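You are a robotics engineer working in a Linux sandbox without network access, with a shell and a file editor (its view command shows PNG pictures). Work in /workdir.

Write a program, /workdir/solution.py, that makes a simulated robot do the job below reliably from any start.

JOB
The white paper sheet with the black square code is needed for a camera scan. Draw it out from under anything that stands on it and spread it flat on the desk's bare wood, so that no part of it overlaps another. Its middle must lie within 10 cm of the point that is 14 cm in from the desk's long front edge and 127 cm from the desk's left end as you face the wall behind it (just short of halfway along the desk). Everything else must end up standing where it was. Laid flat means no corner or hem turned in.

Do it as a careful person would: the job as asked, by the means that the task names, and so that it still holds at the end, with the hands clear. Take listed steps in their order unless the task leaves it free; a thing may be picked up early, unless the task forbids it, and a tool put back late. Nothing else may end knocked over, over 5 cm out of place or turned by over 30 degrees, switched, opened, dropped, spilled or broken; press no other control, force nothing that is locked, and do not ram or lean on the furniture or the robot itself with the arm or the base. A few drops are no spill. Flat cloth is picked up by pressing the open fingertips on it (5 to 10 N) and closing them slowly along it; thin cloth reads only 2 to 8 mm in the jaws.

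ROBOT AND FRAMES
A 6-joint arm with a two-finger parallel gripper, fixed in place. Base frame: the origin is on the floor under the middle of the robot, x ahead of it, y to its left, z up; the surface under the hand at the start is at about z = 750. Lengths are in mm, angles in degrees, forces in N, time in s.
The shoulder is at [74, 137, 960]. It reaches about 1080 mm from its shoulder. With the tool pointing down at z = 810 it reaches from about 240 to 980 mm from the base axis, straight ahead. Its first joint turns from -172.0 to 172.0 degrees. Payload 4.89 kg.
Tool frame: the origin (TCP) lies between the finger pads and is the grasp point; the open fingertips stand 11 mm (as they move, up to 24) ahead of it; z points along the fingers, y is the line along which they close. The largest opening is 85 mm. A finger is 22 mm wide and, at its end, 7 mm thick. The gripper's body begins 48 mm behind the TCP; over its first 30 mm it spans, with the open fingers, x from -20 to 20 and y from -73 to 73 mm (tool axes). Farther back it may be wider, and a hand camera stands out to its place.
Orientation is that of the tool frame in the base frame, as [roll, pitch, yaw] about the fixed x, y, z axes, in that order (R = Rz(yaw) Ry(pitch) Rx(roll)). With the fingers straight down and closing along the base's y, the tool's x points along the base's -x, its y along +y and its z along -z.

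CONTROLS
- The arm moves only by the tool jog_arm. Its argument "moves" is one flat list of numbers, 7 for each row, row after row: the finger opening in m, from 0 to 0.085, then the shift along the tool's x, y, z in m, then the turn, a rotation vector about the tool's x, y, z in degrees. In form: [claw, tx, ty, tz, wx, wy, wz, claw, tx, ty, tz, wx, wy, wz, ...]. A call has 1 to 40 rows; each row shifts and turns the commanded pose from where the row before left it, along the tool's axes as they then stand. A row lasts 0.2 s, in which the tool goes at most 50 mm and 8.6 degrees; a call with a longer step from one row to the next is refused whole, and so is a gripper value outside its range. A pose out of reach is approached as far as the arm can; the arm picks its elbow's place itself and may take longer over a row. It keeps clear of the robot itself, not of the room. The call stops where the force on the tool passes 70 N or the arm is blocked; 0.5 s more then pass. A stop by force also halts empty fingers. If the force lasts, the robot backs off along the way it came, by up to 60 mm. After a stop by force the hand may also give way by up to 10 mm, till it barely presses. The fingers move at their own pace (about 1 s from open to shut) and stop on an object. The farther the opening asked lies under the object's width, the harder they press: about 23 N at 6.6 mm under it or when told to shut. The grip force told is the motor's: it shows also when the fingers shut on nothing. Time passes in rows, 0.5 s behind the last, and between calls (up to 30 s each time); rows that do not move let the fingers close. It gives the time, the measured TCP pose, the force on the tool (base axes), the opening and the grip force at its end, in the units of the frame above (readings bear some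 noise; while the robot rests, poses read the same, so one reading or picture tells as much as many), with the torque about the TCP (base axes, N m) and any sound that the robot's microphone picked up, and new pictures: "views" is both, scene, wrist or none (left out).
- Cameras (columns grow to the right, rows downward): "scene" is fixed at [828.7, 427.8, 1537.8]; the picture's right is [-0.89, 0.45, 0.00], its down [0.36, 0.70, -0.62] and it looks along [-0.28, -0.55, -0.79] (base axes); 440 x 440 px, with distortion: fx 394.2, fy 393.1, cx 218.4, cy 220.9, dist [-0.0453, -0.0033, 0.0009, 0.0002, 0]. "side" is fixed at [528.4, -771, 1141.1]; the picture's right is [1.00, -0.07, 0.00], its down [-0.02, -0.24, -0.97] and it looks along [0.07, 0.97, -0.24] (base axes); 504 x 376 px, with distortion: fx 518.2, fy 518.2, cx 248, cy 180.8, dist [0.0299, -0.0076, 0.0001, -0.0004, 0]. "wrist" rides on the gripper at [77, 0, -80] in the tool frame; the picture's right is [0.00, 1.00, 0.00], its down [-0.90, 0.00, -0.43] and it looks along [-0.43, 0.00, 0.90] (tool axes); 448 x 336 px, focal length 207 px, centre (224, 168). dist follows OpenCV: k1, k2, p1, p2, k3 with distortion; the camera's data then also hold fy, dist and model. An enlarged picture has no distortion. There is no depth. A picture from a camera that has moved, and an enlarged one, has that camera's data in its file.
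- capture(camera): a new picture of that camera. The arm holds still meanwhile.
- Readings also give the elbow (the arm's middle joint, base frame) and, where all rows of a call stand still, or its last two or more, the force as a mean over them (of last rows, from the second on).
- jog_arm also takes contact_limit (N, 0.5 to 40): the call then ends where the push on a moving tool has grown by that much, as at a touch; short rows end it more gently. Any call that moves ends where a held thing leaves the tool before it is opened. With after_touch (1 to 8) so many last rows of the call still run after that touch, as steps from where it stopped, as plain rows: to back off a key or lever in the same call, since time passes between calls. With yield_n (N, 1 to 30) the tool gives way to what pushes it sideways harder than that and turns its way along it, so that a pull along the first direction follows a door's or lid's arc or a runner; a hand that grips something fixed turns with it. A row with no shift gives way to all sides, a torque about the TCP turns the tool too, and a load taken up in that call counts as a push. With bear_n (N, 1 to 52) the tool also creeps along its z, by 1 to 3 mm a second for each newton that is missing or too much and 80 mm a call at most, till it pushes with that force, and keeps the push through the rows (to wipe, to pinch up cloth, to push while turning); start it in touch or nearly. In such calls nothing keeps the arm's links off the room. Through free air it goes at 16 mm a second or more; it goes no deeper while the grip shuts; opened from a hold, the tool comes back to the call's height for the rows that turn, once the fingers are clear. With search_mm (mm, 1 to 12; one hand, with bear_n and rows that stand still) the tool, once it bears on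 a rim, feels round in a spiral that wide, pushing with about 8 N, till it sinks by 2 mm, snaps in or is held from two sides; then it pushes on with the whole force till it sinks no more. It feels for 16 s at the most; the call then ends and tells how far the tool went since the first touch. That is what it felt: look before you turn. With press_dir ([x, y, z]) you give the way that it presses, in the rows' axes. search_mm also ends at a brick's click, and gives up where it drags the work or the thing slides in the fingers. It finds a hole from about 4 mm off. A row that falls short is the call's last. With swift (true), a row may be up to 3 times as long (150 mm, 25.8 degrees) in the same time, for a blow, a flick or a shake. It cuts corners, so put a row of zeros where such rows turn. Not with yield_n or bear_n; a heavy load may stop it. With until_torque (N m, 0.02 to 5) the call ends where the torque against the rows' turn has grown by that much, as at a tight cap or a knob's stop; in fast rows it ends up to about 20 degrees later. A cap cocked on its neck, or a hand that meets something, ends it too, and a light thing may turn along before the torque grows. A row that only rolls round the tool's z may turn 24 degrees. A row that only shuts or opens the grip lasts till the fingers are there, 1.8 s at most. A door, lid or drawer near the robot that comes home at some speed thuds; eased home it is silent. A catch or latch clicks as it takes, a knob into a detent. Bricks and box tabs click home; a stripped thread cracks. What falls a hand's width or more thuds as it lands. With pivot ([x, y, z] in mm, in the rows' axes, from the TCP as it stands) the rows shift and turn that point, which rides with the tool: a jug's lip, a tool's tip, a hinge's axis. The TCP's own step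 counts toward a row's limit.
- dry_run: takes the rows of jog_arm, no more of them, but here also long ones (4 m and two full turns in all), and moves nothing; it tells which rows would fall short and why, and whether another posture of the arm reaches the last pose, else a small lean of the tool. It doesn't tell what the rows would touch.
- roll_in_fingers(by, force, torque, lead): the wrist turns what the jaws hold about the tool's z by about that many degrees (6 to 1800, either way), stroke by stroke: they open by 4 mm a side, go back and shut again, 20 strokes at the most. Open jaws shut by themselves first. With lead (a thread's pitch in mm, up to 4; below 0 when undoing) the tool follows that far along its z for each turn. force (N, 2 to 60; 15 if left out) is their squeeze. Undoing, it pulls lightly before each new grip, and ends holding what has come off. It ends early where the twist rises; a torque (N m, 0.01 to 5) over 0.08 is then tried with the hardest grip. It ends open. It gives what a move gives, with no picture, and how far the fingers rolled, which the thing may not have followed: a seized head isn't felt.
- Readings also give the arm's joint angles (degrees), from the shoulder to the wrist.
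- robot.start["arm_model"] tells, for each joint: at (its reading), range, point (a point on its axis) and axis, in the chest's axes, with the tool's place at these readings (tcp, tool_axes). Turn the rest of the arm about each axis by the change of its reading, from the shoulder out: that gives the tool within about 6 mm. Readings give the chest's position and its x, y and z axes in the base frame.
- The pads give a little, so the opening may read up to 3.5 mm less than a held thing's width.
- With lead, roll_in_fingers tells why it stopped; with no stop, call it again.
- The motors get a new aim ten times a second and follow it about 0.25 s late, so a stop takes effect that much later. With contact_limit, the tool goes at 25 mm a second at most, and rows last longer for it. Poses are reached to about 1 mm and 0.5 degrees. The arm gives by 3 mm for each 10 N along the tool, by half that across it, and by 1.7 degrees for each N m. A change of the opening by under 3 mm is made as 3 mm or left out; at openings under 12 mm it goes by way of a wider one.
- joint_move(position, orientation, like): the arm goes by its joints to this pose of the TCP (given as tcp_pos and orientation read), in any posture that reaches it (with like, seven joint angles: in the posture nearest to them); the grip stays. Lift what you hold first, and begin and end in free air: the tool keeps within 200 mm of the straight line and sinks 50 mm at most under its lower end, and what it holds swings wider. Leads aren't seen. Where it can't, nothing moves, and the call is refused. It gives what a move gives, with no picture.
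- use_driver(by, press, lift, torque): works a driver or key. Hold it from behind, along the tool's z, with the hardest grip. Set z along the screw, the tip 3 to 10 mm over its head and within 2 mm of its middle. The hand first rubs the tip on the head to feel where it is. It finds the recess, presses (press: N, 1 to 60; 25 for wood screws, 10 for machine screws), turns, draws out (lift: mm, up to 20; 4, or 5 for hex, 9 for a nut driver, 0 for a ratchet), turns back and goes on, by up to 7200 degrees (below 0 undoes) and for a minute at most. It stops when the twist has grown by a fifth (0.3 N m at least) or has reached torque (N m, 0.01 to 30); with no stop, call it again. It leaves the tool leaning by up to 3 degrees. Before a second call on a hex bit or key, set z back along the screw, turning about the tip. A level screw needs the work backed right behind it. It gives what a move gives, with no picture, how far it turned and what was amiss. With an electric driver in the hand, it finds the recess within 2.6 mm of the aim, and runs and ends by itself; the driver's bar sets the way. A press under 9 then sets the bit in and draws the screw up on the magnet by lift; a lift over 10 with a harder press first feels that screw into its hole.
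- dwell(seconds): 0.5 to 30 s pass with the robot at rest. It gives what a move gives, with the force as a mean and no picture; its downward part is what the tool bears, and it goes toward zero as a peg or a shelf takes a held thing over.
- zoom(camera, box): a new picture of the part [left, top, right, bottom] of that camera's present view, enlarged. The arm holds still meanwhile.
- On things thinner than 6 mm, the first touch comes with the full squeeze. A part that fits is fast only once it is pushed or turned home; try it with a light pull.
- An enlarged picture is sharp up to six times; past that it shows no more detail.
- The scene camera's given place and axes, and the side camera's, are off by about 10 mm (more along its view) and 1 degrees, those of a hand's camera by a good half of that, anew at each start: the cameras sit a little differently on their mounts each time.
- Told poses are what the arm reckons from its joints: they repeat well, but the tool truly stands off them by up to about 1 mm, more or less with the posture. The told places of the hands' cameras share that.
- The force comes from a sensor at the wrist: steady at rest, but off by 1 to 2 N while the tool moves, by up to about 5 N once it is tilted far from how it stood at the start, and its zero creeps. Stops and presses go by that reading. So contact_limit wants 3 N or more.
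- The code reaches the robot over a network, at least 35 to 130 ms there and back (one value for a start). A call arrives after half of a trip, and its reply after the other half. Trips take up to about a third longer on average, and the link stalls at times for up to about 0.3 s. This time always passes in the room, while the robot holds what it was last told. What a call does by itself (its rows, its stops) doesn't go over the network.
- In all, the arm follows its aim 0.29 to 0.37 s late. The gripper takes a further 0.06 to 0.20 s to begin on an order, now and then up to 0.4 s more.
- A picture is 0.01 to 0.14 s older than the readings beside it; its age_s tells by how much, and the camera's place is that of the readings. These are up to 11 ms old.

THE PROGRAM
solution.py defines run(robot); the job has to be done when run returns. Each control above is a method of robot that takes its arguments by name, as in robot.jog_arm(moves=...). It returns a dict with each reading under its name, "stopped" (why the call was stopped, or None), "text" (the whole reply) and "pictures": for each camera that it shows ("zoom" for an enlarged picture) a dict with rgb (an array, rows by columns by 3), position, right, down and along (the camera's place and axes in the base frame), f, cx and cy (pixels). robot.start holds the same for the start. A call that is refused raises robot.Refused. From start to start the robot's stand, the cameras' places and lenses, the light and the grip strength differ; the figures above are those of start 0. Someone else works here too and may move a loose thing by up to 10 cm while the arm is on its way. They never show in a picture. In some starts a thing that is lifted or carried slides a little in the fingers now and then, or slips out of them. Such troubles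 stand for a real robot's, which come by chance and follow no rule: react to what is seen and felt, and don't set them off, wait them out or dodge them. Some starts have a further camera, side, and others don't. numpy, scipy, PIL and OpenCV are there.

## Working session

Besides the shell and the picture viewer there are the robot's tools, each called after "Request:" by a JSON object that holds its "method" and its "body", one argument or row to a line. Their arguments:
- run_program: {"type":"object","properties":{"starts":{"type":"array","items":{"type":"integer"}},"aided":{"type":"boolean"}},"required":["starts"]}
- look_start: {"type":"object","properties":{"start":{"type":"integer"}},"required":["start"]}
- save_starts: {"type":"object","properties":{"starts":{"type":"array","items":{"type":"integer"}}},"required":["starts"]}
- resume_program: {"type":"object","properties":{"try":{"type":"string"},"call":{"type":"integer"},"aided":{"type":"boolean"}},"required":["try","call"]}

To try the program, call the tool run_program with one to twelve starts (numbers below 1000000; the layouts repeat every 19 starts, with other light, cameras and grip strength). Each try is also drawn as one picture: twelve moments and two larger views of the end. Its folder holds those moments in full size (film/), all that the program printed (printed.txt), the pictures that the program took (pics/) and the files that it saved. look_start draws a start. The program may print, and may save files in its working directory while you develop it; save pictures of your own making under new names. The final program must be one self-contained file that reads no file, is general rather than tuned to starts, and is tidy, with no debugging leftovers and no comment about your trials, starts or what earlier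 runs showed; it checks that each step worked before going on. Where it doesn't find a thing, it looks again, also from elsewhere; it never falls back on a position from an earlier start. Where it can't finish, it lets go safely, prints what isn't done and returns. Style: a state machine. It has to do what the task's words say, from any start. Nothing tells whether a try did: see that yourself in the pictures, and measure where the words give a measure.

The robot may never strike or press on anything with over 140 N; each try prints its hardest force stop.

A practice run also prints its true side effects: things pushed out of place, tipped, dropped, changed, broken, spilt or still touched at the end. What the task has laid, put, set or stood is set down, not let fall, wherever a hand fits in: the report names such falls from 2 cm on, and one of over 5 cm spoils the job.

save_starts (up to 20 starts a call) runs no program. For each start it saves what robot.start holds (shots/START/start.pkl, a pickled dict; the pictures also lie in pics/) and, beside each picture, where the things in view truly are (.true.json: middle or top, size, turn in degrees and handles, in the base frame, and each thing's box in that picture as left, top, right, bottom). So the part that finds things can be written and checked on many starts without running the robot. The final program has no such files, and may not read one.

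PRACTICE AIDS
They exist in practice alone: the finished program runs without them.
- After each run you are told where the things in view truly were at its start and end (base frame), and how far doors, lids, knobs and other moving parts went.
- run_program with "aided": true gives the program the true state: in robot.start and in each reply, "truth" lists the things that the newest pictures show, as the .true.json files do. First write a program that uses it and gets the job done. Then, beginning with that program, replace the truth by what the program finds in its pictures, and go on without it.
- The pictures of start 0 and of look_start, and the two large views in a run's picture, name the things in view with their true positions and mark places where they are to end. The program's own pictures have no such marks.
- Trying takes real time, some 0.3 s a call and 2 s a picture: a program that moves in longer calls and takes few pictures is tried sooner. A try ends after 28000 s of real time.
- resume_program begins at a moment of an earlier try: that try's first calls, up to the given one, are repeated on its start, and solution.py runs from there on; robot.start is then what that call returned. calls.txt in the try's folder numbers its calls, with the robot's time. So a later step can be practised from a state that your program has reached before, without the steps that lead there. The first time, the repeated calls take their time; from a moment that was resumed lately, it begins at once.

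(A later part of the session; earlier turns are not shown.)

```bash
cd /workdir; cat src/25_desk.py src/30_sheet.py src/40_panels.py
```

```text
# ------------------------------------------------------------------ the desk

def tint(rgb):
    return np.log((rgb[..., :2] + 5) / (rgb[..., 1:] + 5))


def is_wood(view, points, wood):
    """Which of these points in space the view shows in the tint of the desk's wood."""
    rgb = view.sample(points, blur(view.rgb, 1.0))
    return view.shows(points) & (rgb[..., 0] > 45) & (abs(tint(rgb) - wood) < [0.13, 0.22]).all(-1)


def find_wood_end(view, wood, start, length, half_width, z):
    """Pose of the straight border at which the wood ends when going ahead from the pose start, or None."""
    step = 3.0
    local = grid((length / 2, 0), length / 2, half_width, step)[:, ::3]
    points = at_height(place(start, local), z)
    mask = is_wood(view, points, wood).astype(np.uint8)
    for operation in (cv2.MORPH_CLOSE, cv2.MORPH_OPEN):
        mask = cv2.morphologyEx(mask, operation, np.ones((7, 1)))
    last = len(mask) - 1 - mask[::-1].argmax(0)
    strips = np.flatnonzero(mask.any(0) & (last < len(mask) - 6))
    strips = strips[view.shows(points[last[strips] + 6, strips])]
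    if len(strips) < 0.4 * mask.shape[1]:
        return None
    slope, offset, support = fit_line(local[0, strips, 1], (last[strips] + 0.5) * step, 1.5 * step)
    if support < 0.35 * mask.shape[1]:
        return None
    return np.r_[place(start, (offset, 0)), start[2] - np.degrees(np.arctan(slope))]


# ------------------------------------------------------------------ the sheet

def outline(half_x, half_y, step):
    """Points on the border of a rectangle, their outward normals and the number of their side."""
    points, normals, sides = [], [], []
    for side, normal in enumerate(np.array([[-1.0, 0], [0, -1], [1, 0], [0, 1]])):
        length = abs(normal @ [half_y, half_x]) - step / 2
        along = np.linspace(-length, length, int(2 * length / step) + 1)[:, None] * normal[::-1]
        points.append(normal * [half_x, half_y] + along)
        normals.append(np.tile(normal, (len(along), 1)))
        sides.append(np.full(len(along), side))
    return np.concatenate(points), np.concatenate(normals), np.concatenate(sides)


class Sheet:
    """The white sheet with the black code in its middle; yaw 0 has a long side facing the robot."""

    name = 'sheet'
    zoom = 1.6
    eyes = ((-300, -40, 330), (-230, -100, 400), (-230, -240, 300))

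    def find(self, view, near, reach, z):
        """Its pose within reach of the spot near, or None."""
        white = blur(whiteness(view.rgb), 0.8)
        pose = self.guess(view, white, near, reach, z)
        points, normals, sides = outline(*SHEET_HALF, 5.0)
        for span in (20.0, 8.0, 4.0):
            offsets = np.linspace(-span, span, 33)
            probes = at_height(place(pose, points[:, None] + normals[:, None] * offsets[:, None]), z)
            out = at_height(place(np.r_[0, 0, pose[2]], normals), 0)[:, None] * 2.0
            index, fall = peak(view.sample(probes - out, white) - view.sample(probes + out, white))
            seen = (fall > 0.15) & view.shows(probes).all(1)
            if seen.sum() < 40:
                return None
            edge = place(pose, points + normals * np.interp(index, np.arange(33), offsets)[:, None])

            def misfit(trial):
                return ((unplace(trial, edge) - points) * normals).sum(1)
            pose = least_squares(lambda trial: misfit(trial)[seen], pose, loss='cauchy', f_scale=span / 6).x
        good = seen & (abs(misfit(pose)) < 3.0)
        shares = np.array([good[sides == side].mean() for side in range(4)])
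        if good.mean() < 0.35 or min(shares[::2].max(), shares[1::2].max()) < 0.3:
            return None
        code = view.sample(at_height(place(pose, grid((0, 0), 34, 34, 2)), z), white)
        paper = view.sample(at_height(place(pose, (points - 10 * normals)[good]), z), white)
        return pose if (code < np.median(paper) - 0.3).mean() > 0.15 else None

    @staticmethod
    def guess(view, white, near, reach, z):
        """The pose at which a rectangle of its size is whitest inside and darkest around."""
        step = 5.0
        window = grid((0, 0), 195, 195, step)
        spots = at_height(grid(near, reach + 195, reach + 195, step), z)
        low, high = np.percentile(white, [50, 99])
        top = np.clip((view.sample(spots, white) - low) / max(high - low, 0.5), 0, 0.8) * view.shows(spots)
        best_score, best = -np.inf, None
        for yaw in range(-90, 90, 3):
            depth = (SHEET_HALF - abs(unplace(np.r_[0, 0, yaw], window))).min(-1)
            shape = np.where(depth > 0, np.where(depth < 25, 1.0, 0.3), -1.0 * (depth > -20))
            scores = cv2.matchTemplate(top.astype(np.float32), shape.astype(np.float32), cv2.TM_CCORR)
            if scores.max() > best_score:
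                index = np.array(np.unravel_index(scores.argmax(), scores.shape))
                best_score, best = scores.max(), np.r_[near[:2] + index * step - reach, yaw]
        return best

    @staticmethod
    def lies_open(view, pose, wood, z):
        """Whether the view shows paper right into all four corners, and bare wood all around."""
        inner, outer = (at_height(place(pose, outline(*(SHEET_HALF + grow), 3.0)[0]), z) for grow in (-5, 8))
        white = whiteness(view.sample(inner))
        return (white > np.median(white) - 0.5).all() and is_wood(view, outer, wood).mean() > 0.9


SHEET = Sheet()


# ------------------------------------------------------------------ the phone and the receiver

class Panel:
    """A device that leans back on its stand; its pose is that of its middle, yaw 0 facing the robot.

    size is (thickness, width, height). lit lists the rectangles of its face that shine, as (left, up,
    half width, half height, brightness), each drawn over the ones before; the first is the whole screen.
    A stance is (x, y, z, yaw, tilt) of its middle; play is how freely z and tilt may differ from standing.
    """

    zoom = 1.8

    def __init__(self, name, size, tilt, lit, play, eyes):
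        self.name, self.size, self.tilt, self.lit, self.play, self.eyes = name, size, tilt, lit, play, eyes
        self.middle_height = abs(turn('y', 90 - tilt)[2]) @ size / 2

    @staticmethod
    def axes(stance):
        return turn('z', stance[3]) @ turn('y', 90 - stance[4])

    def points(self, stance, spots):
        """Where spots (left, up) of its face are in space."""
        local = np.insert(np.asarray(spots, float), 0, -self.size[0] / 2, axis=-1)
        return stance[:3] + local @ self.axes(stance).T

    def brightness(self, spots):
        values = np.zeros(len(spots))
        for left, up, half_width, half_height, value in self.lit:
            values[(abs(spots - [left, up]) < [half_width, half_height]).all(1)] = value
        return values

    def borders(self, step):
        """Spots on the borders of the lit rectangles and the directions in which it gets darker."""
        parts = [outline(*lit[2:4], step) for lit in self.lit]
        spots = np.concatenate([part[0] + lit[:2] for part, lit in zip(parts, self.lit)])
        return spots, np.concatenate([part[1] for part in parts])

    def find(self, view, near, reach, z):
        """Its pose, standing on about height z within reach of the spot near, or None."""
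        stance = self.find_stance(view, near, reach, z)
        return None if stance is None else stance[[0, 1, 3]]

    def find_stance(self, view, near, reach, z):
        middles = at_height(grid(near, reach, reach, 3.0).reshape(-1, 2), z + self.middle_height)
        return self.search(view, middles, [(yaw, self.tilt) for yaw in range(-48, 49, 8)])

    def follow(self, view, stance):
        """Its stance after it may have slid or tilted a little from this one, or None."""
        slides = np.insert(grid((0, 0), 15, 21, 1.5).reshape(-1, 2), 1, 0, axis=1) @ turn('z', stance[3]).T
        return self.search(view, stance[:3] + slides, [stance[3:] + [0, tilt] for tilt in range(-15, 19, 3)])

    def search(self, view, middles, turns):
        """The stance that fits the picture, starting from the best of these middles and (yaw, tilt), or None."""
        red, _, blue = np.moveaxis(blur(view.rgb, 0.8), -1, 0)
        glow = blue + 2 * np.maximum(blue - red, 0)
        border, normals = self.borders(12.0)
        inside = grid(self.lit[0][:2], *np.array(self.lit[0][2:4]) - 10, 16).reshape(-1, 2)
        spots = np.concatenate([border + 2.2 * normals, border - 4 * normals, inside])
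        pattern = self.brightness(spots) - self.brightness(spots).mean()
        best_score, best = -np.inf, None
        for angles in turns:
            values = view.sample(middles[:, None] + self.points(np.r_[0, 0, 0, angles], spots), glow)
            scores = values @ pattern / np.sqrt(values.var(1) + 400)
            if scores.max() > best_score:
                best_score, best = scores.max(), np.r_[middles[scores.argmax()], angles]
        stance = self.fit_edges(view, glow, best)
        if stance is None or (abs(stance - best)[[2, 4]] > [12, 20]).any():
            return None
        colours = view.sample(self.points(stance, spots))
        screen = np.median(colours[self.brightness(spots) > 0], axis=0)
        alike = np.corrcoef(colours[:, 2], pattern)[0, 1] > 0.65 and screen[2] > 1.05 * screen[0]
        return stance if alike else None

    def fit_edges(self, view, glow, start):
        """The stance near start that puts the screen's borders on the picture's edges, or None."""
        fit = np.r_[start, 0.0]
        border, normals = self.borders(3.0)
        for span in (7.0, 5.0, 4.0, 2.5, 2.5):
            steps = np.linspace(-span, span, 25)
            probes = border[:, None] + normals[:, None] * steps[:, None]
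            inner, outer = (view.sample(self.points(fit, probes + side * normals[:, None]), glow)
                            for side in (-1.2, 1.2))
            index, fall = peak(inner - outer)
            edge = self.points(fit, border + normals * np.interp(index, np.arange(25), steps)[:, None])
            seen = (fall > 12) & view.shows(edge)
            if seen.mean() < 0.5:
                return None

            def misfit(trial):
                axes = self.axes(trial)
                eye, rays = (view.eye - self.points(trial, (0, 0))) @ axes, (edge - view.eye) @ axes
                hits = (eye - rays * eye[0] / rays[:, :1])[:, 1:]
                return ((hits - border) * normals).sum(1) - trial[5] * abs(normals[:, 0])

            def costs(trial):
                return np.r_[np.arctan(misfit(trial)[seen] * 3 / span), (trial[:5] - start)[[2, 4]] / self.play]
            fit = least_squares(costs, fit).x
        return fit[:5] if (seen & (abs(misfit(fit)) < 2.0)).mean() > 0.6 else None


PHONE = Panel('phone', (8, 72, 152), 77, lit=[(0, 0.5, 32.2, 66.3, 0.55), (0, 59.1, 32.2, 7.7, 1.0)],
              play=(2, 3), eyes=((-310, 0, 330), (-350, 40, 270), (-310, -120, 330)))
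RECEIVER = Panel('receiver', (15, 141, 79), 73, lit=[(0.5, -3.5, 48, 28, 1.0)], play=(0.1, 3),
                 eyes=((-320, -150, 330), (-350, -100, 270), (-250, -180, 400)))
```

```bash
cd /workdir; cat src/45_wires.py src/60_hand.py
```

```text
# ------------------------------------------------------------------ the wires

class Wire:
    """A thin red or dark wire. Its pose is that of the bow near its middle, where two fingertips can push it."""

    def __init__(self, course, red):
        self.name = 'red wire' if red else 'dark wire'
        self.course, self.red = course, red
        along = np.gradient(course, axis=0)
        self.normals = along[:, ::-1] * [1, -1] / np.linalg.norm(along, axis=1, keepdims=True)

    def contrast(self, view, image, spots, yaw, z):
        """Laid at each of the spots, how far the image stands out over both sides of its course."""
        courses = (place(np.r_[0, 0, yaw], self.course + side * self.normals) for side in (0, -2.2, 2.2))
        on, left, right = (view.sample(at_height(spots[:, None] + course, z + WIRE_THICKNESS / 2), image)
                           for course in courses)
        return np.clip(on - np.maximum(left, right), -0.05, 0.3)

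    def find(self, view, near, reach, z):
        """Its pose up to reach before or behind the pose near, or None; its halves may have turned apart."""
        rgb = blur(view.rgb, 0.8)
        image = redness(rgb) if self.red else -np.log(rgb.max(-1) + 20)
        spots = grid(near, reach, 18, 1.0).reshape(-1, 2)
        yaws = near[2] + np.arange(-36, 37, 1.5)
        halves = (np.array_split(self.contrast(view, image, spots, yaw, z), 2, axis=1) for yaw in yaws)
        scores = np.array([[first.mean(1), second.mean(1)] for first, second in halves])
        totals = scores.max(0).mean(0)
        best = totals.argmax()
        rival = totals[abs(spots - spots[best])[:, 0] > 12].max()
        if totals[best] < max(0.11, 1.4 * rival):
            return None
        return np.r_[spots[best], yaws[scores[:, :, best].argmax(0)].mean()]


def find_wires_on_sheet(view, sheet, receiver, z):
    """The wires that lie on the sheet's blank part, clear of the receiver, with their poses."""
    step = 0.5
    local = grid((0, 0), *(SHEET_HALF + 12), step)
    points = at_height(place(sheet, local), z + WIRE_THICKNESS / 2)
    rgb = view.sample(points)
    white = blur(whiteness(rgb), 1.0)
    ground = cv2.morphologyEx(white, cv2.MORPH_CLOSE, cv2.getStructuringElement(cv2.MORPH_ELLIPSE, (11, 11)))
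    blank = (abs(local).max(-1) > CODE_HALF) & (abs(local) < SHEET_HALF + 2).all(-1)
    ahead, left = np.moveaxis(unplace(receiver, points[..., :2]), -1, 0)
    clear = (ahead > RECEIVER_DEPTH) | (left < -RECEIVER.size[1] / 2 - 10)
    paper = view.shows(points) & blank & clear & (ground > np.percentile(white, 80) - 0.9)
    labels = cv2.connectedComponents((paper & (ground - white > 0.25)).astype(np.uint8))[1]
    wires = {}
    for label in np.flatnonzero(np.bincount(labels.ravel())[1:] > 150) + 1:
        blob = labels == label
        spots = points[blob][:, :2]
        spread = spots - spots.mean(0)
        along = spread @ np.linalg.svd(spread, full_matrices=False)[2][0]
        if np.ptp(along) < 70 or len(spots) * step ** 2 / np.ptp(along) > 5:
            continue
        stations = np.arange(along.min() + 1.5, along.max() - 1.5, 3.0)
        course = np.array([spots[abs(along - station) < 1.5].mean(0) for station in stations])
        if np.linalg.norm(np.diff(course, 2, axis=0), axis=1).mean() < 0.6:
            red = np.median(redness(rgb[blob])) - np.median(redness(rgb[paper])) > 0.15
            middle = np.arange(-5, 6) + len(course) // 2
            chords = (course[middle - 4] + course[middle + 4]) / 2
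            pose = np.r_[chords[unplace(receiver, chords)[:, 0].argmax()], 0.0]
            wires[Wire(unplace(pose, course), red)] = pose
    return wires


# ------------------------------------------------------------------ the hand

class Setback(Exception):
    """A step did not work."""


class Hand:
    """The arm with its gripper and camera, moved by poses in the base frame."""

    def __init__(self, robot):
        self.robot = robot
        self.note(robot.start)
        self.claw = min(self.opening, OPEN)
        self.flipped = False
        self.mount = np.zeros(6)
        self.lens = View(robot.start['pictures']['wrist'], self.mount)
        self.camera_place = (self.lens.eye - self.tcp) @ self.axes
        self.camera_axes = self.axes.T @ self.lens.axes

    def note(self, reply):
        self.tcp = np.array(reply['tcp_pos'], float)
        self.axes = Rotation.from_euler('xyz', reply['orientation'], degrees=True).as_matrix()
        self.opening = reply['opening']
        self.stopped = reply['stopped']

    def point(self, local):
        return self.tcp + self.axes @ local

    def jog(self, rows, **options):
        """Runs rows of (shift, turn) in the tool's axes; tells whether they ran without a stop."""
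        for first in range(0, len(rows), 40):
            moves = [np.r_[self.claw / 1000, row[:3] / 1000, row[3:]] for row in rows[first:first + 40]]
            self.note(self.robot.jog_arm(moves=np.concatenate(moves).tolist(), **options))
            if self.stopped:
                return False
        return True

    def move(self, tcp, axes, step, spin, **options):
        """Goes straight to a pose, by step mm and spin degrees a row at most."""
        shift = tcp - self.tcp
        twist = Rotation.from_matrix(self.axes.T @ axes).as_rotvec(degrees=True)
        count = int(max(np.linalg.norm(shift) / step, np.linalg.norm(twist) / spin)) + 1
        turned = Rotation.from_rotvec(np.outer(np.arange(count) / count, twist), degrees=True).as_matrix()
        return self.jog([np.r_[shift @ self.axes @ each, twist] / count for each in turned], **options)

    def go(self, tcp, axes, step=40.0):
        """A move through free air."""
        if not self.move(tcp, axes, step, 8.0) or np.linalg.norm(tcp - self.tcp) > 8:
            raise Setback(f'the arm did not get to {tcp.round()}')

    def creep(self, tcp, axes, step=5.0, limit=6.0):
        """A slow move close to things, which ends at a touch."""
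        if not self.move(tcp, axes, step, 2.0, contact_limit=limit):
            raise Setback(f'the hand was stopped near {self.tcp.round()}')

    def shift(self, offset):
        """A short move away from a touch."""
        self.move(self.tcp + offset, self.axes, 15.0, 8.0)

    def lower(self, depth, step, limit):
        """Goes down by depth at most; tells whether something was touched."""
        return not self.move(self.tcp - [0, 0, depth], self.axes, step, 2.0, contact_limit=limit)

    def land(self, local, z, force, step=4.0):
        """Comes down on the surface at height z with a point of the fingers and bears on it."""
        if not self.lower(self.point(local)[2] - z + 10, step, 3.5) or self.point(local)[2] > z + 5:
            raise Setback('the fingertips did not land where they should')
        self.jog([np.zeros(6)] * 3, bear_n=force, press_dir=(-self.axes[2]).tolist())

    def rub(self, local, spot, axes, force, step=3.0):
        """Takes a point of the fingers along the surface to a spot, bearing down all the way."""
        tcp = np.r_[spot[:2], self.point(local)[2]] - axes @ local
        if not self.move(tcp, axes, step, 1.5, bear_n=force, press_dir=(-self.axes[2]).tolist()):
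            raise Setback('the fingertips got stuck')

    def grip(self, claw):
        self.claw = claw
        self.jog([np.zeros(6)])

    def flip(self, spot):
        """Changes between the two postures of the wrist, in the free air over a spot at the desk's edge.

        Flipped, the camera is over the fingers, so that they can come in almost level.
        """
        postures = {False: (spot + [0, 0, 300], attitude(), [-20, 0, 0, 100, 106, 90, -20]),
                    True: (spot + [140, 0, 250], attitude(0, 60, 180), [-20, 0, 0, 130, 10, -90, 0])}
        self.go(*postures[self.flipped][:2])
        tcp, axes, joints = postures[not self.flipped]
        angles = Rotation.from_matrix(axes).as_euler('xyz', degrees=True)
        self.note(self.robot.joint_move(position=tcp.tolist(), orientation=angles.tolist(), like=joints))
        if self.stopped:
            raise Setback('the wrist did not turn over')
        self.flipped = not self.flipped

    def view(self, target=None, zoom=1.0):
        """A picture from where the hand is, enlarged around the target."""
        if target is None:
            return View(self.robot.capture(camera='wrist')['pictures']['wrist'], self.mount)
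        local = (target - self.point(self.camera_place)) @ self.axes @ self.camera_axes
        size = np.array(self.lens.rgb.shape[1::-1])
        middle = self.lens.centre + self.lens.focal * local[:2] / local[2]
        corner = np.clip(middle - size / zoom / 2, 0, size - size / zoom)
        box = np.r_[corner, corner + size / zoom].astype(int).tolist()
        return View(self.robot.zoom(camera='wrist', box=box)['pictures']['zoom'], self.mount)

    def look(self, eye, target, zoom, roll=0.0):
        """A picture of the target, taken with the fingers open and the camera at eye."""
        along = (target - eye) / np.linalg.norm(target - eye)
        right = np.cross([0, 0, 1.0], along) / np.linalg.norm(along[:2])
        axes = np.c_[right, np.cross(along, right), along] @ turn('z', roll) @ self.camera_axes.T
        tcp = eye - axes @ self.camera_place
        self.claw = OPEN
        self.go(tcp, axes)
        if self.opening < OPEN - 5:
            self.grip(OPEN)
        return self.view(target, zoom)



class Hold:
    """A panel that the flipped hand holds by its sides; the camera watches how it sits in the fingers."""

    def __init__(self, hand, panel, stance):
        self.hand, self.panel = hand, panel
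        self.note(stance)
        if not self.watch():
            raise Setback(f'the {panel.name} is not in the fingers')
        self.first_seat, self.first_slant = self.seat, self.slant

    def lean(self):
        return np.degrees(np.arccos(-self.hand.axes[2, 2]))

    def note(self, stance):
        self.seat = (stance[:3] - self.hand.tcp) @ self.hand.axes
        self.slant = stance[4] - self.lean()

    def stance(self):
        ahead = self.hand.axes[:, 2]
        return np.r_[self.hand.point(self.seat), np.degrees(np.arctan2(ahead[1], ahead[0])), self.lean() + self.slant]

    def gripped(self):
        return abs(self.hand.opening - self.panel.size[1]) < 4

    def watch(self):
        """Looks at it anew; tells whether it is still in the fingers."""
        stance = self.panel.follow(self.hand.view(), self.stance())
        if stance is not None:
            self.note(stance)
        return stance is not None and self.gripped()

    def has_slid(self):
        return np.linalg.norm(self.seat - self.first_seat) > 9 or abs(self.slant - self.first_slant) > 4.5

    def bring(self, pose, z, tilt):
        """Takes its middle to a pose at height z; tells whether it got there without a touch."""
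        axes = attitude(pose[2], min(tilt - self.slant, 87), 180)
        return self.hand.move(np.r_[pose[:2], z] - axes @ self.seat, axes, 5.0, 2.0, contact_limit=5.0)
```

```bash
cd /workdir; cat src/70_job.py
```

```text
# ------------------------------------------------------------------ the state machine

class State(Enum):
    """The steps in their order; each is run by the method of Job that has its name."""

    FIND_SHEET = 'finding the sheet'
    CALIBRATE = 'calibrating the hand camera'
    MEASURE_DESK = 'measuring the desk'
    NOTE_PLACES = 'finding the things that stand on the sheet'
    PARK_PHONE = 'setting the phone aside'
    DRAW_SHEET = 'drawing the sheet out'
    FIND_WIRES = 'finding the wires on the sheet'
    RETURN_WIRES = 'putting the wires back'
    FREE_SHEET = 'working the sheet from under the receiver'
    RETURN_RECEIVER = 'putting the receiver back'
    OPEN_STAND = "opening the receiver's stand as it was"
    LAY_SHEET = 'laying the sheet flat in its place'
    RETURN_PHONE = 'putting the phone back'
    END = 'ending'


# A step is left out when one that it needs was given up.
NEEDS = {State.CALIBRATE: [State.FIND_SHEET], State.MEASURE_DESK: [State.CALIBRATE],
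         State.NOTE_PLACES: [State.MEASURE_DESK], State.PARK_PHONE: [State.NOTE_PLACES],
         State.DRAW_SHEET: [State.PARK_PHONE], State.FIND_WIRES: [State.DRAW_SHEET],
         State.RETURN_WIRES: [State.FIND_WIRES], State.FREE_SHEET: [State.DRAW_SHEET],
         State.RETURN_RECEIVER: [State.NOTE_PLACES], State.OPEN_STAND: [State.RETURN_RECEIVER],
         State.LAY_SHEET: [State.FREE_SHEET, State.RETURN_RECEIVER], State.RETURN_PHONE: [State.NOTE_PLACES]}
MOST_VISITS, MOST_SETBACKS = 20, 6

# Camera places relative to the sheet, and the camera's roll, for the calibration
CALIBRATION_EYES = (((-300, -40, 330), 0), ((-230, -240, 300), -35), ((-330, 0, 250), 45), ((-190, -70, 400), 0))

# The phone. It topples forward if it lands on its stand, so it is carried and set down a little more upright.
PHONE_HOLD = np.array([-4.0, 0.0, -19.0])   # from its middle to where it is gripped
PHONE_LEAN = 78.0
PHONE_LIFT = 9.0
CARRY_TILT, LANDING_TILT = PHONE.tilt + 2, PHONE.tilt + 4
PHONE_BERTH = (3.0, 8.0)                    # kept (ahead, left) from the plug that hangs before its right edge
PHONE_FAR, PHONE_CLOSE = (-190, 70), (-108, 23)   # halts (ahead, up) on the way to it
PHONE_LANE = -125.0                         # it passes this far to the left of the receiver's middle

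# The tow starts just in front of the receiver, the sheet's main load. The path, as (share of the way to the
# mat's edge, mm to the left, yaw), keeps the sheet between its neighbours and swings its far corner clear.
TOW_SPOT = (-40.0, 10.0)
TOW_PATH = ((0.18, 4, 4), (0.36, 9, 9), (0.55, 11, 12), (0.78, 11, 12), (1.0, 11, 12))
TOW_LEAN, TOW_FORCE = 38.0, 22.0
DRAWN_DEPTH = 30.0                          # the receiver's middle stays this far on the mat
LOAD_SPOT, LOAD_RADIUS = (12.0, -7.0), 53.0  # middle and spread of the receiver's friction on the ground

# The wires roll under the fingertips, so they are walked off the sheet in short paces. On the mat the hand
# leans more the nearer it comes to their place, to reach in under what overhangs there.
SWEEP_PACE, SWEEP_YAW = 16.0, -3.0
SWEEP_LEANS = ((-100, -50, -8), (25, 35, 41))
WIRE_EYES = ((-220, -10, 320), (-190, -5, 280), (-250, -15, 260))

# The receiver is pushed on its screen, clear of its buttons, and level with the hinge of its stand: pushed
# lower down, the stand folds. A folded stand slides open when the top edge is pressed and eased back.
PUSH_HEIGHT, PUSH_LEAN = 47.0, 50.0
PUSH_STAGE = 70.0
STAND_LEAN, STAND_FORCE = 58.0, 12.0


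class Job:
    """Each state looks first. It passes on if its aim is met; otherwise it acts and has itself checked."""

    def __init__(self, robot):
        self.hand = Hand(robot)
        self.failures = (Setback, robot.Refused)
        self.state = State.FIND_SHEET
        self.visits, self.setbacks, self.undone = Counter(), Counter(), {}
        self.home, self.seen = {}, {}       # poses of the things at first, and as last seen or expected
        self.wires = []
        self.z = self.wood_z = TABLE_HEIGHT  # heights of the mat and of the wood
        self.yaw = 0.0                      # the desk's
        self.wood = self.mat_edge = self.goal = self.park = None
        self.tows = 0
        self.check_again = False

    def run(self):
        while self.state is not State.END:
            self.step()
        for state, reason in self.undone.items():
            print(f'Not done: {state.value} ({reason}).')
        if not self.undone:
            print('Done: the sheet lies flat in its place and the other things are back where they were.')

    def step(self):
        state = self.state
        self.visits[state] += 1
        missing = [need.value for need in NEEDS.get(state, []) if need in self.undone]
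        if missing:
            self.undone.setdefault(state, f'it needs {missing[0]}')
        elif self.visits[state] > MOST_VISITS:
            self.undone.setdefault(state, 'it did not come right')
        if state in self.undone:
            self.state = list(State)[list(State).index(state) + 1]
            return
        try:
            self.state = getattr(self, state.name.lower())()
        except self.failures as setback:
            print(f'Setback in {state.value}: {setback}.')
            self.setbacks[state] += 1
            if self.setbacks[state] >= MOST_SETBACKS:
                self.undone[state] = str(setback)

    # ---- places and looks

    def near(self, spot, offset=(0, 0, 0)):
        """The point at an offset from a spot of the surface."""
        return np.r_[spot[:2], self.z] + turn('z', self.yaw) @ np.r_[offset, 0][:3]

    def depth(self, spots):
        """How far beyond the mat's front edge spots lie."""
        return unplace(self.mat_edge, spots[..., :2])[..., 0]

    def ground(self, spot):
        return self.wood_z if self.mat_edge is not None and self.depth(spot) < -15 else self.z

    def flip(self, flipped):
        if flipped != self.hand.flipped:
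            elsewhere = np.array([-8, -20, 8]) * (sum(self.setbacks.values()) % 4)
            self.hand.flip(self.near(self.home[SHEET], elsewhere + [-437, -143, 0]))

    def locate(self, thing, reach=110):
        """Looks for a thing around its expected pose, more widely from each further viewpoint."""
        self.flip(False)
        expected = self.seen[thing]
        for count, eye in enumerate(thing.eyes):
            view = self.hand.look(self.near(expected, eye), self.near(expected), thing.zoom / (1 + 0.3 * count))
            pose = thing.find(view, expected, reach + 40 * count, self.ground(expected))
            if pose is not None:
                self.seen[thing] = pose
                return pose
        raise Setback(f'the {thing.name} is not in sight')

    # ---- the survey

    def find_sheet(self):
        self.hand.claw = OPEN
        for left in (-50, -250, 150):
            self.hand.go(self.near((470, left), (0, 0, 350)), attitude(lean=12))
            pose = SHEET.find(self.hand.view(), np.array([800.0, left + 50]), 250, self.z)
            if pose is not None:
                self.home[SHEET] = self.seen[SHEET] = pose
                return State.CALIBRATE
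        raise Setback('the sheet is not in sight')

    def calibrate(self):
        middle = self.near(self.home[SHEET])
        target = self.near(middle, (-30, 0))
        elsewhere = self.setbacks[State.CALIBRATE] * np.array([-12, -20, 5])
        self.flip(True)
        views = [self.hand.view(target, 2)]
        self.flip(False)
        views += [self.hand.look(middle + eye + elsewhere, target, 2, roll) for eye, roll in CALIBRATION_EYES]
        result = find_mount(views, middle, self.z)
        if result is None:
            raise Setback('the views do not agree')
        self.hand.mount, self.z = result
        return State.MEASURE_DESK

    def measure_desk(self):
        sheet, elsewhere = self.home[SHEET], 30 * self.setbacks[State.MEASURE_DESK]
        self.hand.go(self.near(sheet, (-450, -110 - elsewhere, 350 + elsewhere)), attitude(lean=12))
        view = self.hand.view()
        ahead = self.near(sheet, (-250, -50))
        self.wood = np.median(tint(view.sample(at_height(grid(ahead, 40, 120, 4), self.z))), axis=(0, 1))
        front = find_wood_end(view, self.wood, np.r_[ahead[:2], 180], 450, 300, self.z)
        self.mat_edge = find_wood_end(view, self.wood, np.r_[ahead[:2], 0], 250, 300, self.z)
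        if front is None or self.mat_edge is None:
            raise Setback("the desk's front edge or the mat's is not in sight")
        desk = front - [0, 0, 180]
        self.yaw = desk[2]
        end_view = self.hand.look(self.near(desk, (25, 90 + elsewhere, 550)),
                                  self.near(desk, (GOAL_FROM_FRONT, GOAL_FROM_LEFT)), 2 / (1 + elsewhere / 150))
        start = np.r_[place(desk, (GOAL_FROM_FRONT, GOAL_FROM_LEFT / 2)), self.yaw + 90]
        end = find_wood_end(end_view, self.wood, start, GOAL_FROM_LEFT, 110, self.z)
        if end is None:
            raise Setback("the desk's left end is not in sight")
        left = unplace(desk, end[:2])[1] - GOAL_FROM_LEFT
        self.goal = np.r_[place(desk, (GOAL_FROM_FRONT + EDGE_MARGIN, left)), self.yaw]

        def bare(spot, half_x, half_y):
            return is_wood(view, at_height(grid(spot, half_x, half_y, 4), self.z), self.wood).mean() > 0.85
        parks = [self.near(self.goal, (ahead, left)) for ahead in (85, 30) for left in (-245, -300)]
        self.park = next((park for park in parks if bare(self.near(park, (25, 0)), 50, 55)), None)
        if self.park is None or not bare(self.goal, *SHEET_HALF):
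            raise Setback('there is no bare wood for the sheet and the phone')
        return State.NOTE_PLACES

    def note_places(self):
        self.home[SHEET] = self.locate(SHEET)
        for panel in (PHONE, RECEIVER):
            self.seen.setdefault(panel, self.home[SHEET])
            self.home[panel] = self.locate(panel, 150)
        return State.PARK_PHONE

    # ---- the phone

    def park_phone(self):
        if np.linalg.norm(self.locate_phone()[:2] - self.park[:2]) < 25:
            return State.DRAW_SHEET
        self.carry_phone(outward=True)
        return State.PARK_PHONE

    def return_phone(self):
        distance, angle = apart(self.locate_phone(), self.home[PHONE])
        if distance > 20 or angle > 12:
            self.check_again = True
            self.carry_phone(outward=False)
            return State.RETURN_PHONE
        again, self.check_again = self.check_again, False
        return State.RETURN_RECEIVER if again else State.END

    def phone_stance(self, pose, ahead=0.0, up=0.0):
        """The hand's pose for holding the phone by its sides, moved ahead and up."""
        middle = np.r_[pose[:2], self.z + PHONE.middle_height]
        return middle + turn('z', pose[2]) @ (PHONE_HOLD + [ahead, 0, up]), attitude(pose[2], PHONE_LEAN, 180)

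    def face_phone(self, halt):
        """Looks at the phone from a halt on the way to gripping it; gives its pose or None."""
        expected = self.seen[PHONE]
        self.flip(True)
        self.hand.go(*self.phone_stance(expected, *halt), step=30)
        view = self.hand.view(self.near(expected, (0, 0, PHONE.middle_height)), 1.4)
        pose = PHONE.find(view, expected, 110, self.ground(expected))
        if pose is not None:
            self.seen[PHONE] = pose
        return pose

    def locate_phone(self):
        pose = self.face_phone(PHONE_FAR) if self.hand.flipped else None
        return self.locate(PHONE) if pose is None else pose

    def phone_route(self, pose, outward):
        """Halts on the rest of the way between the phone's home and its parking place, through the lane."""
        home = self.home[PHONE]
        ahead, left = PHONE_BERTH
        lane = unplace(np.r_[home[:2], self.yaw], self.near(self.seen[RECEIVER], (0, PHONE_LANE))[:2])[1]
        lane = np.clip(lane, left, 2 * left)
        corners = [self.near(home, offset) for offset in ((ahead, left), (ahead, lane), (-65 - self.depth(home), lane))]
        corners = np.array(corners + [self.park])[::1 if outward else -1, :2]
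        legs = np.diff(corners, axis=0)
        shares = np.clip(((pose[:2] - corners[:-1]) * legs).sum(1) / ((legs ** 2).sum(1) + 1e-6), 0, 1)
        leg = np.linalg.norm(corners[:-1] + shares[:, None] * legs - pose[:2], axis=1).argmin()
        halts = [np.r_[place(pose, (ahead, 0)), pose[2]]]
        for corner in at_height(corners[leg + 1:], home[2]):
            halts += list(np.linspace(halts[-1], corner, int(apart(halts[-1], corner)[0] / 85) + 2)[1:])
        return halts

    def carry_phone(self, outward):
        """Takes the phone along its route just clear of the ground and sets it down; early if it slips."""
        hand = self.hand
        self.face_phone(PHONE_FAR)
        try:
            for _ in range(3):
                expected, pose = self.seen[PHONE], self.face_phone(PHONE_CLOSE)
                if pose is not None and (np.array(apart(pose, expected)) < [9, 4]).all():
                    break
            else:
                raise Setback('the phone is not where it was seen')
            self.hold_and_carry(pose, outward)
        finally:
            hand.go(*self.phone_stance(self.seen[PHONE], *PHONE_FAR), step=30)

    def hold_and_carry(self, pose, outward):
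        hand, hold = self.hand, None
        middle = self.z + PHONE.middle_height
        try:
            hand.creep(*self.phone_stance(pose))
            hand.grip(PHONE_GRIP)
            hold = Hold(hand, PHONE, np.r_[pose[:2], middle, pose[2], PHONE.tilt])
            for halt in self.phone_route(pose, outward):
                free = hold.bring(halt, middle + PHONE_LIFT, CARRY_TILT)
                if not hold.watch() or hold.has_slid() or not free:
                    print('The phone has slipped or touched something; taking a new hold.')
                    break
        finally:
            if hold is not None:
                self.set_down(hold)
            hand.grip(OPEN)
            hand.shift(-80 * hand.axes[:, 2])

    def set_down(self, hold):
        """Lowers the held phone, clear of the mat's edge, until its lower edge is seen to be on the ground."""
        for limit in (3.0, 5.0, 8.0):
            pose = self.seen[PHONE] = hold.stance()[[0, 1, 3]]
            if not hold.gripped():
                return
            foot = self.depth(place(pose, (-14, 0)))
            if abs(foot) < 14:
                pose[:2] = self.near(pose, (np.copysign(14, foot) - foot, 0))[:2]
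            standing = self.ground(place(pose, (-14, 0))) + PHONE.middle_height
            hold.bring(pose, standing + 7, LANDING_TILT)
            self.hand.lower(16, 2.0, limit)
            hold.watch()
            *_, z, _, tilt = hold.stance()
            if z < standing + 4 and abs(tilt - LANDING_TILT) < 3:
                return

    # ---- the sheet

    def draw_sheet(self):
        sheet, home = self.locate(SHEET), self.home[RECEIVER]
        receiver = self.seen[RECEIVER] = carried(self.home[SHEET], sheet, home)
        start = np.r_[self.near(home, TOW_SPOT)[:2], self.yaw]
        spot = carried(self.home[SHEET], sheet, start)
        path = [np.r_[self.near(start, (share * (9 - self.depth(start)), left))[:2], self.yaw + yaw]
                for share, left, yaw in TOW_PATH]
        path = [halt for halt in path if self.depth(halt) < self.depth(spot) - 12]
        if path and self.depth(receiver) > DRAWN_DEPTH + 30:
            self.tow(spot, path)
        elif self.depth(receiver) > DRAWN_DEPTH + 8:
            drawn = np.r_[self.near(home, (DRAWN_DEPTH - self.depth(home), 8))[:2], home[2] - 2]
            self.steer(sheet, place(receiver, LOAD_SPOT), carried(receiver, drawn, sheet))
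        else:
            return State.FIND_WIRES
        return State.DRAW_SHEET

    def tow(self, spot, path):
        """Pulls the loaded sheet over the mat with the leaning fingers, pressing harder each time."""
        hand, axes = self.hand, attitude(spot[2], TOW_LEAN)
        force = TOW_FORCE + 4 * min(self.tows, 3)
        self.tows += 1
        hand.claw = RAKE
        for offset, step in (((-210, -100, 125), 40), ((-90, -5, 35), 30), ((0, 0, 17), 20)):
            hand.go(self.near(spot, offset) - axes @ HEEL, axes, step)
        try:
            hand.land(HEEL, self.z, force)
            for halt in path:
                hand.rub(HEEL, halt, attitude(halt[2], TOW_LEAN), force)
        finally:
            self.seen[SHEET] = self.seen[SHEET] + np.r_[hand.point(HEEL)[:2] - spot[:2], 0]
            hand.shift([0, 0, 30])
            hand.go(self.near(hand.tcp, (-90, -100, 150)), axes)

    def steer(self, sheet, load, target):
        """Slides the loaded sheet to a pose, pulling on the line along which the load's friction acts."""
        way = place(target, unplace(sheet, load)) - load
        spots = self.press_spots(sheet)
        arms = spots - load
        moments = arms[:, 0] * way[1] - arms[:, 1] * way[0] - LOAD_RADIUS ** 2 * np.radians(target[2] - sheet[2])
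        costs = abs(moments) / np.linalg.norm(way) + 0.1 * np.linalg.norm(arms, axis=1)
        self.slide(sheet, spots[costs.argmin()], [target], 12.0)

    def press_spots(self, sheet):
        """Spots of the sheet that rest on the wood, with room for the upright hand beside the receiver."""
        spots = place(sheet, grid((0, 0), *(SHEET_HALF - 20), 4).reshape(-1, 2))
        left = unplace(np.r_[self.home[RECEIVER][:2], self.yaw], spots)[:, 1]
        spots = spots[(self.depth(spots) < -25) & (left < -60)]
        if not len(spots):
            raise Setback('no part of the sheet rests on the wood')
        return spots

    def slide(self, sheet, spot, poses, force):
        """Presses the upright fingers on a spot of the sheet and takes the sheet through the poses."""
        hand = self.hand
        press = np.r_[spot, self.yaw - (poses[-1][2] - sheet[2]) / 2]
        hand.claw = SHUT
        hand.go(self.near(spot, (-30, -10, 160)), attitude(press[2]))
        hand.go(self.near(spot, (0, 0, 40)), attitude(press[2]), step=20)
        try:
            hand.land(TIP, self.z, force)
            self.wood_z = hand.point(TIP)[2]
            for pose in poses:
                halt = carried(sheet, pose, press)
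                hand.rub(TIP, halt, attitude(halt[2]), force, step=4.0)
                self.seen[SHEET] = pose
        finally:
            hand.shift([0, 0, 30])
            hand.go(self.near(hand.tcp, (-20, -10, 220)), hand.axes)

    def overlap(self):
        """How far the receiver has to slide ahead to stand clear of the sheet."""
        feet = place(self.seen[RECEIVER], RECEIVER_FEET)
        ahead = turn('z', self.yaw)[:2, 0]
        return next(way for way in range(0, 400, 2) if not self.on_sheet(feet + way * ahead, 4))

    def free_sheet(self):
        """Pushes the receiver along the sheet and draws both out again, till its way home leads off the sheet."""
        receiver, sheet = self.locate(RECEIVER), self.locate(SHEET, 150)
        room, depth = self.depth(self.home[RECEIVER]) - self.depth(receiver), self.depth(receiver)
        if self.overlap() <= max(room - 20, 0):
            return State.RETURN_RECEIVER
        if depth < DRAWN_DEPTH + PUSH_STAGE / 2:
            self.push(receiver, receiver + (self.home[RECEIVER] - receiver) * min(PUSH_STAGE / room, 1))
        else:
            spots = self.press_spots(sheet)
            spot = spots[np.linalg.norm((spots - receiver[:2]) * [0.3, 1], axis=1).argmin()]
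            drawn = np.r_[self.near(sheet, (max(DRAWN_DEPTH - depth, -90), 0))[:2], sheet[2]]
            self.slide(sheet, spot, [drawn], 10.0)
            self.seen[RECEIVER] = carried(sheet, drawn, receiver)
        return State.FREE_SHEET

    def lay_sheet(self):
        sheet = self.locate(SHEET, 150)
        if self.overlap():
            return State.FREE_SHEET
        goal = np.r_[self.goal[:2], sheet[2] + wrap(self.yaw - sheet[2], 180)]
        distance, angle = apart(sheet, goal)
        if distance > 20 or angle > 6:
            spots = self.press_spots(sheet)
            spot = spots[np.linalg.norm(spots - sheet[:2], axis=1).argmin()]
            self.slide(sheet, spot, [sheet + (goal - sheet) * [0.5, 0.5, 0], goal], 10.0)
            return State.LAY_SHEET
        elsewhere = 15 * self.setbacks[State.LAY_SHEET]
        view = self.hand.look(self.near(sheet, (-170 + elsewhere, -elsewhere, 400)), self.near(sheet), 1.6)
        if not SHEET.lies_open(view, sheet, self.wood, self.wood_z):
            raise Setback('the sheet does not lie open on bare wood')
        return State.RETURN_PHONE

    # ---- the wires

    def find_wires(self):
        sheet, found = self.seen[SHEET], {}
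        target = self.near(place(sheet, (70, 50)))
        for eye in ((-120, 0, 320), (-140, -20, 290), (-100, 0, 300)):
            view = self.hand.look(self.near(self.home[SHEET], eye), target, 2.2)
            found = max(found, find_wires_on_sheet(view, sheet, self.seen[RECEIVER], self.z), key=len)
            if len(found) > 1:
                break
        if not found:
            raise Setback('no wire is in sight')
        self.wires = list(found)
        for wire, pose in found.items():
            self.seen[wire], self.home[wire] = pose, carried(sheet, self.home[SHEET], pose)
        return State.RETURN_WIRES

    def return_wires(self):
        end = min((self.home[wire] for wire in self.wires), key=self.depth)
        way = np.linspace(carried(self.home[SHEET], self.seen[SHEET], end), end, 41)
        middle, poses = way[20], {}
        for eye in WIRE_EYES:
            view = self.hand.look(self.near(end, eye), self.near(middle), 2.6)
            found = {wire: wire.find(view, middle, apart(middle, end)[0] + 20, self.z)
                     for wire in self.wires if wire not in poses}
            poses.update({wire: pose for wire, pose in found.items() if pose is not None})
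            if len(poses) == len(self.wires):
                break
        astray = [pose for wire, pose in poses.items() if apart(pose, self.home[wire])[0] > 25]
        if len(poses) < len(self.wires):
            # A wire would show on the white sheet, so it lies on the mat beyond.
            astray.append(next((spot for spot in way if not self.on_sheet(spot, 24)), way[-8]))
        if not astray:
            return State.FREE_SHEET
        self.sweep(min(astray, key=self.depth), end)
        self.seen[RECEIVER] = carried(self.home[SHEET], self.locate(SHEET), self.home[RECEIVER])
        if len(poses) < len(self.wires):
            raise Setback('a wire is not in sight')
        return State.RETURN_WIRES

    def sweep(self, start, end):
        """Takes the wires from start on to end: under the fingertips off the sheet, then ahead of them."""
        hand, upright = self.hand, attitude(self.yaw + SWEEP_YAW)
        lane = np.r_[self.near(end, (0, -3))[:2], self.yaw]
        ahead, aside = unplace(lane, start[:2])
        if not (-160 < ahead < 0 and abs(aside) < 25 and unplace(lane, self.seen[RECEIVER][:2])[1] > 85):
            raise Setback('there is no room for the hand at the wires')

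        def heel(ahead, up=0.0):
            return self.near(lane, (ahead, np.interp(ahead, (-140, -80), (np.clip(aside, -4, 4), 0)), up))

        def leaning(ahead):
            return attitude(self.yaw + SWEEP_YAW, np.interp(ahead, *SWEEP_LEANS))
        hand.claw = COMB
        hand.go(heel(-120, 210), upright)
        try:
            hand.creep(heel(-120, 45), upright)
            ahead -= 7
            while self.on_sheet(heel(ahead), 12) and ahead < -100:
                hand.creep(heel(ahead, 8) - upright @ HEEL, upright)
                hand.land(HEEL, self.z, 3.0, step=2.0)
                hand.rub(HEEL, heel(ahead + 1.5 * SWEEP_PACE), upright, 3.0, step=2.5)
                hand.shift([0, 0, 8])
                ahead += SWEEP_PACE
            hand.creep(heel(ahead, 8) - leaning(ahead) @ HEEL, leaning(ahead))
            hand.land(HEEL, self.z, 4.0, step=2.0)
            for halt in np.linspace(ahead, -8, 5)[1:]:
                hand.rub(HEEL, heel(halt), leaning(halt), 4.0)
        finally:
            hand.shift([0, 0, 8])
            hand.go(heel(-90, 47), attitude(self.yaw, 5), step=15)
            hand.go(heel(-112, 210), attitude(self.yaw), step=20)

    def on_sheet(self, spot, margin):
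        return (abs(unplace(self.seen[SHEET], spot[..., :2])) < SHEET_HALF + margin).all(-1).any()

    # ---- the receiver

    def return_receiver(self):
        pose, home = self.locate(RECEIVER), self.home[RECEIVER]
        distance, angle = apart(pose, home)
        short = self.depth(home) - self.depth(pose)
        if short > 8 or angle > 8:
            self.push(pose, np.r_[self.near(home, (max(3 - short, 0), 2))[:2], home[2]])
            return State.RETURN_RECEIVER
        if distance > 40:
            raise Setback('the receiver stands beside its place')
        return State.OPEN_STAND

    def push(self, pose, target):
        """Pushes the receiver to a pose along a smooth curve, since it goes the way that its back faces."""
        hand = self.hand
        length, aside = unplace(target, pose[:2]) * [-1, 1]
        shares = np.linspace(0, 1, int(length / 22) + 2)
        slope = np.tan(np.radians(pose[2] - target[2]))
        course = CubicHermiteSpline([-length, 0], [aside, aside - np.clip(aside, -length / 4, length / 4)], [slope, 0])
        hand.claw = FORK
        hand.go(*self.push_stance(pose, (-120, -70, 100)))
        hand.go(*self.push_stance(pose, (-55, 0, 20)), step=30)
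        try:
            hand.creep(*self.push_stance(pose, (-20, 0, 0)))
            for ahead in (shares - 1) * length:
                halt = np.r_[place(target, (ahead, course(ahead))), target[2] + np.degrees(np.arctan(course(ahead, 1)))]
                hand.creep(*self.push_stance(halt), step=3.0, limit=10.0)
                self.seen[RECEIVER] = halt
        finally:
            hand.shift(turn('z', self.yaw) @ [-60, 0, 10])
            hand.go(self.near(hand.tcp, (-90, -80, 150)), hand.axes)

    def push_stance(self, pose, offset=(0, 0, 0)):
        """The hand's pose with both spread fingertips on the receiver's screen, moved by offset."""
        axes = attitude(pose[2], PUSH_LEAN)
        toe = np.r_[pose[:2], self.z] + turn('z', pose[2]) @ (np.array([-4, 0, PUSH_HEIGHT]) + offset)
        return toe - axes @ TOE, axes

    def open_stand(self):
        hand, pose = self.hand, self.seen[RECEIVER]
        eye = RECEIVER.eyes[self.setbacks[State.OPEN_STAND] % len(RECEIVER.eyes)]
        view = hand.look(self.near(pose, eye), self.near(pose, (0, 0, RECEIVER.middle_height)), 3.0)
        stance = RECEIVER.find_stance(view, pose, 30, self.z)
        if stance is None:
            raise Setback('the receiver is not in sight')
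        if stance[4] < RECEIVER.tilt + 3:
            return State.LAY_SHEET
        top = stance[:3] + RECEIVER.axes(stance) @ [-1, -3, RECEIVER.size[2] / 2]
        way = RECEIVER.size[2] * np.radians(stance[4] - RECEIVER.tilt) + 3
        axes = attitude(stance[3], STAND_LEAN)

        def heel(*offset):
            return top + turn('z', stance[3]) @ offset
        hand.claw = NARROW
        hand.go(heel(-130, -70, 110) - axes @ HEEL, axes)
        hand.go(heel(-45, 0, 25) - axes @ HEEL, axes, step=25)
        try:
            hand.creep(heel(0, 0, 12) - axes @ HEEL, axes)
            hand.land(HEEL, top[2], STAND_FORCE, step=2.0)
            hand.rub(HEEL, heel(way, 0, 0), axes, STAND_FORCE, step=1.0)
        finally:
            hand.shift([0, 0, 14])
            hand.go(heel(-130, -70, 110) - axes @ HEEL, axes)
        return State.OPEN_STAND


def run(robot):
    Job(robot).run()
```

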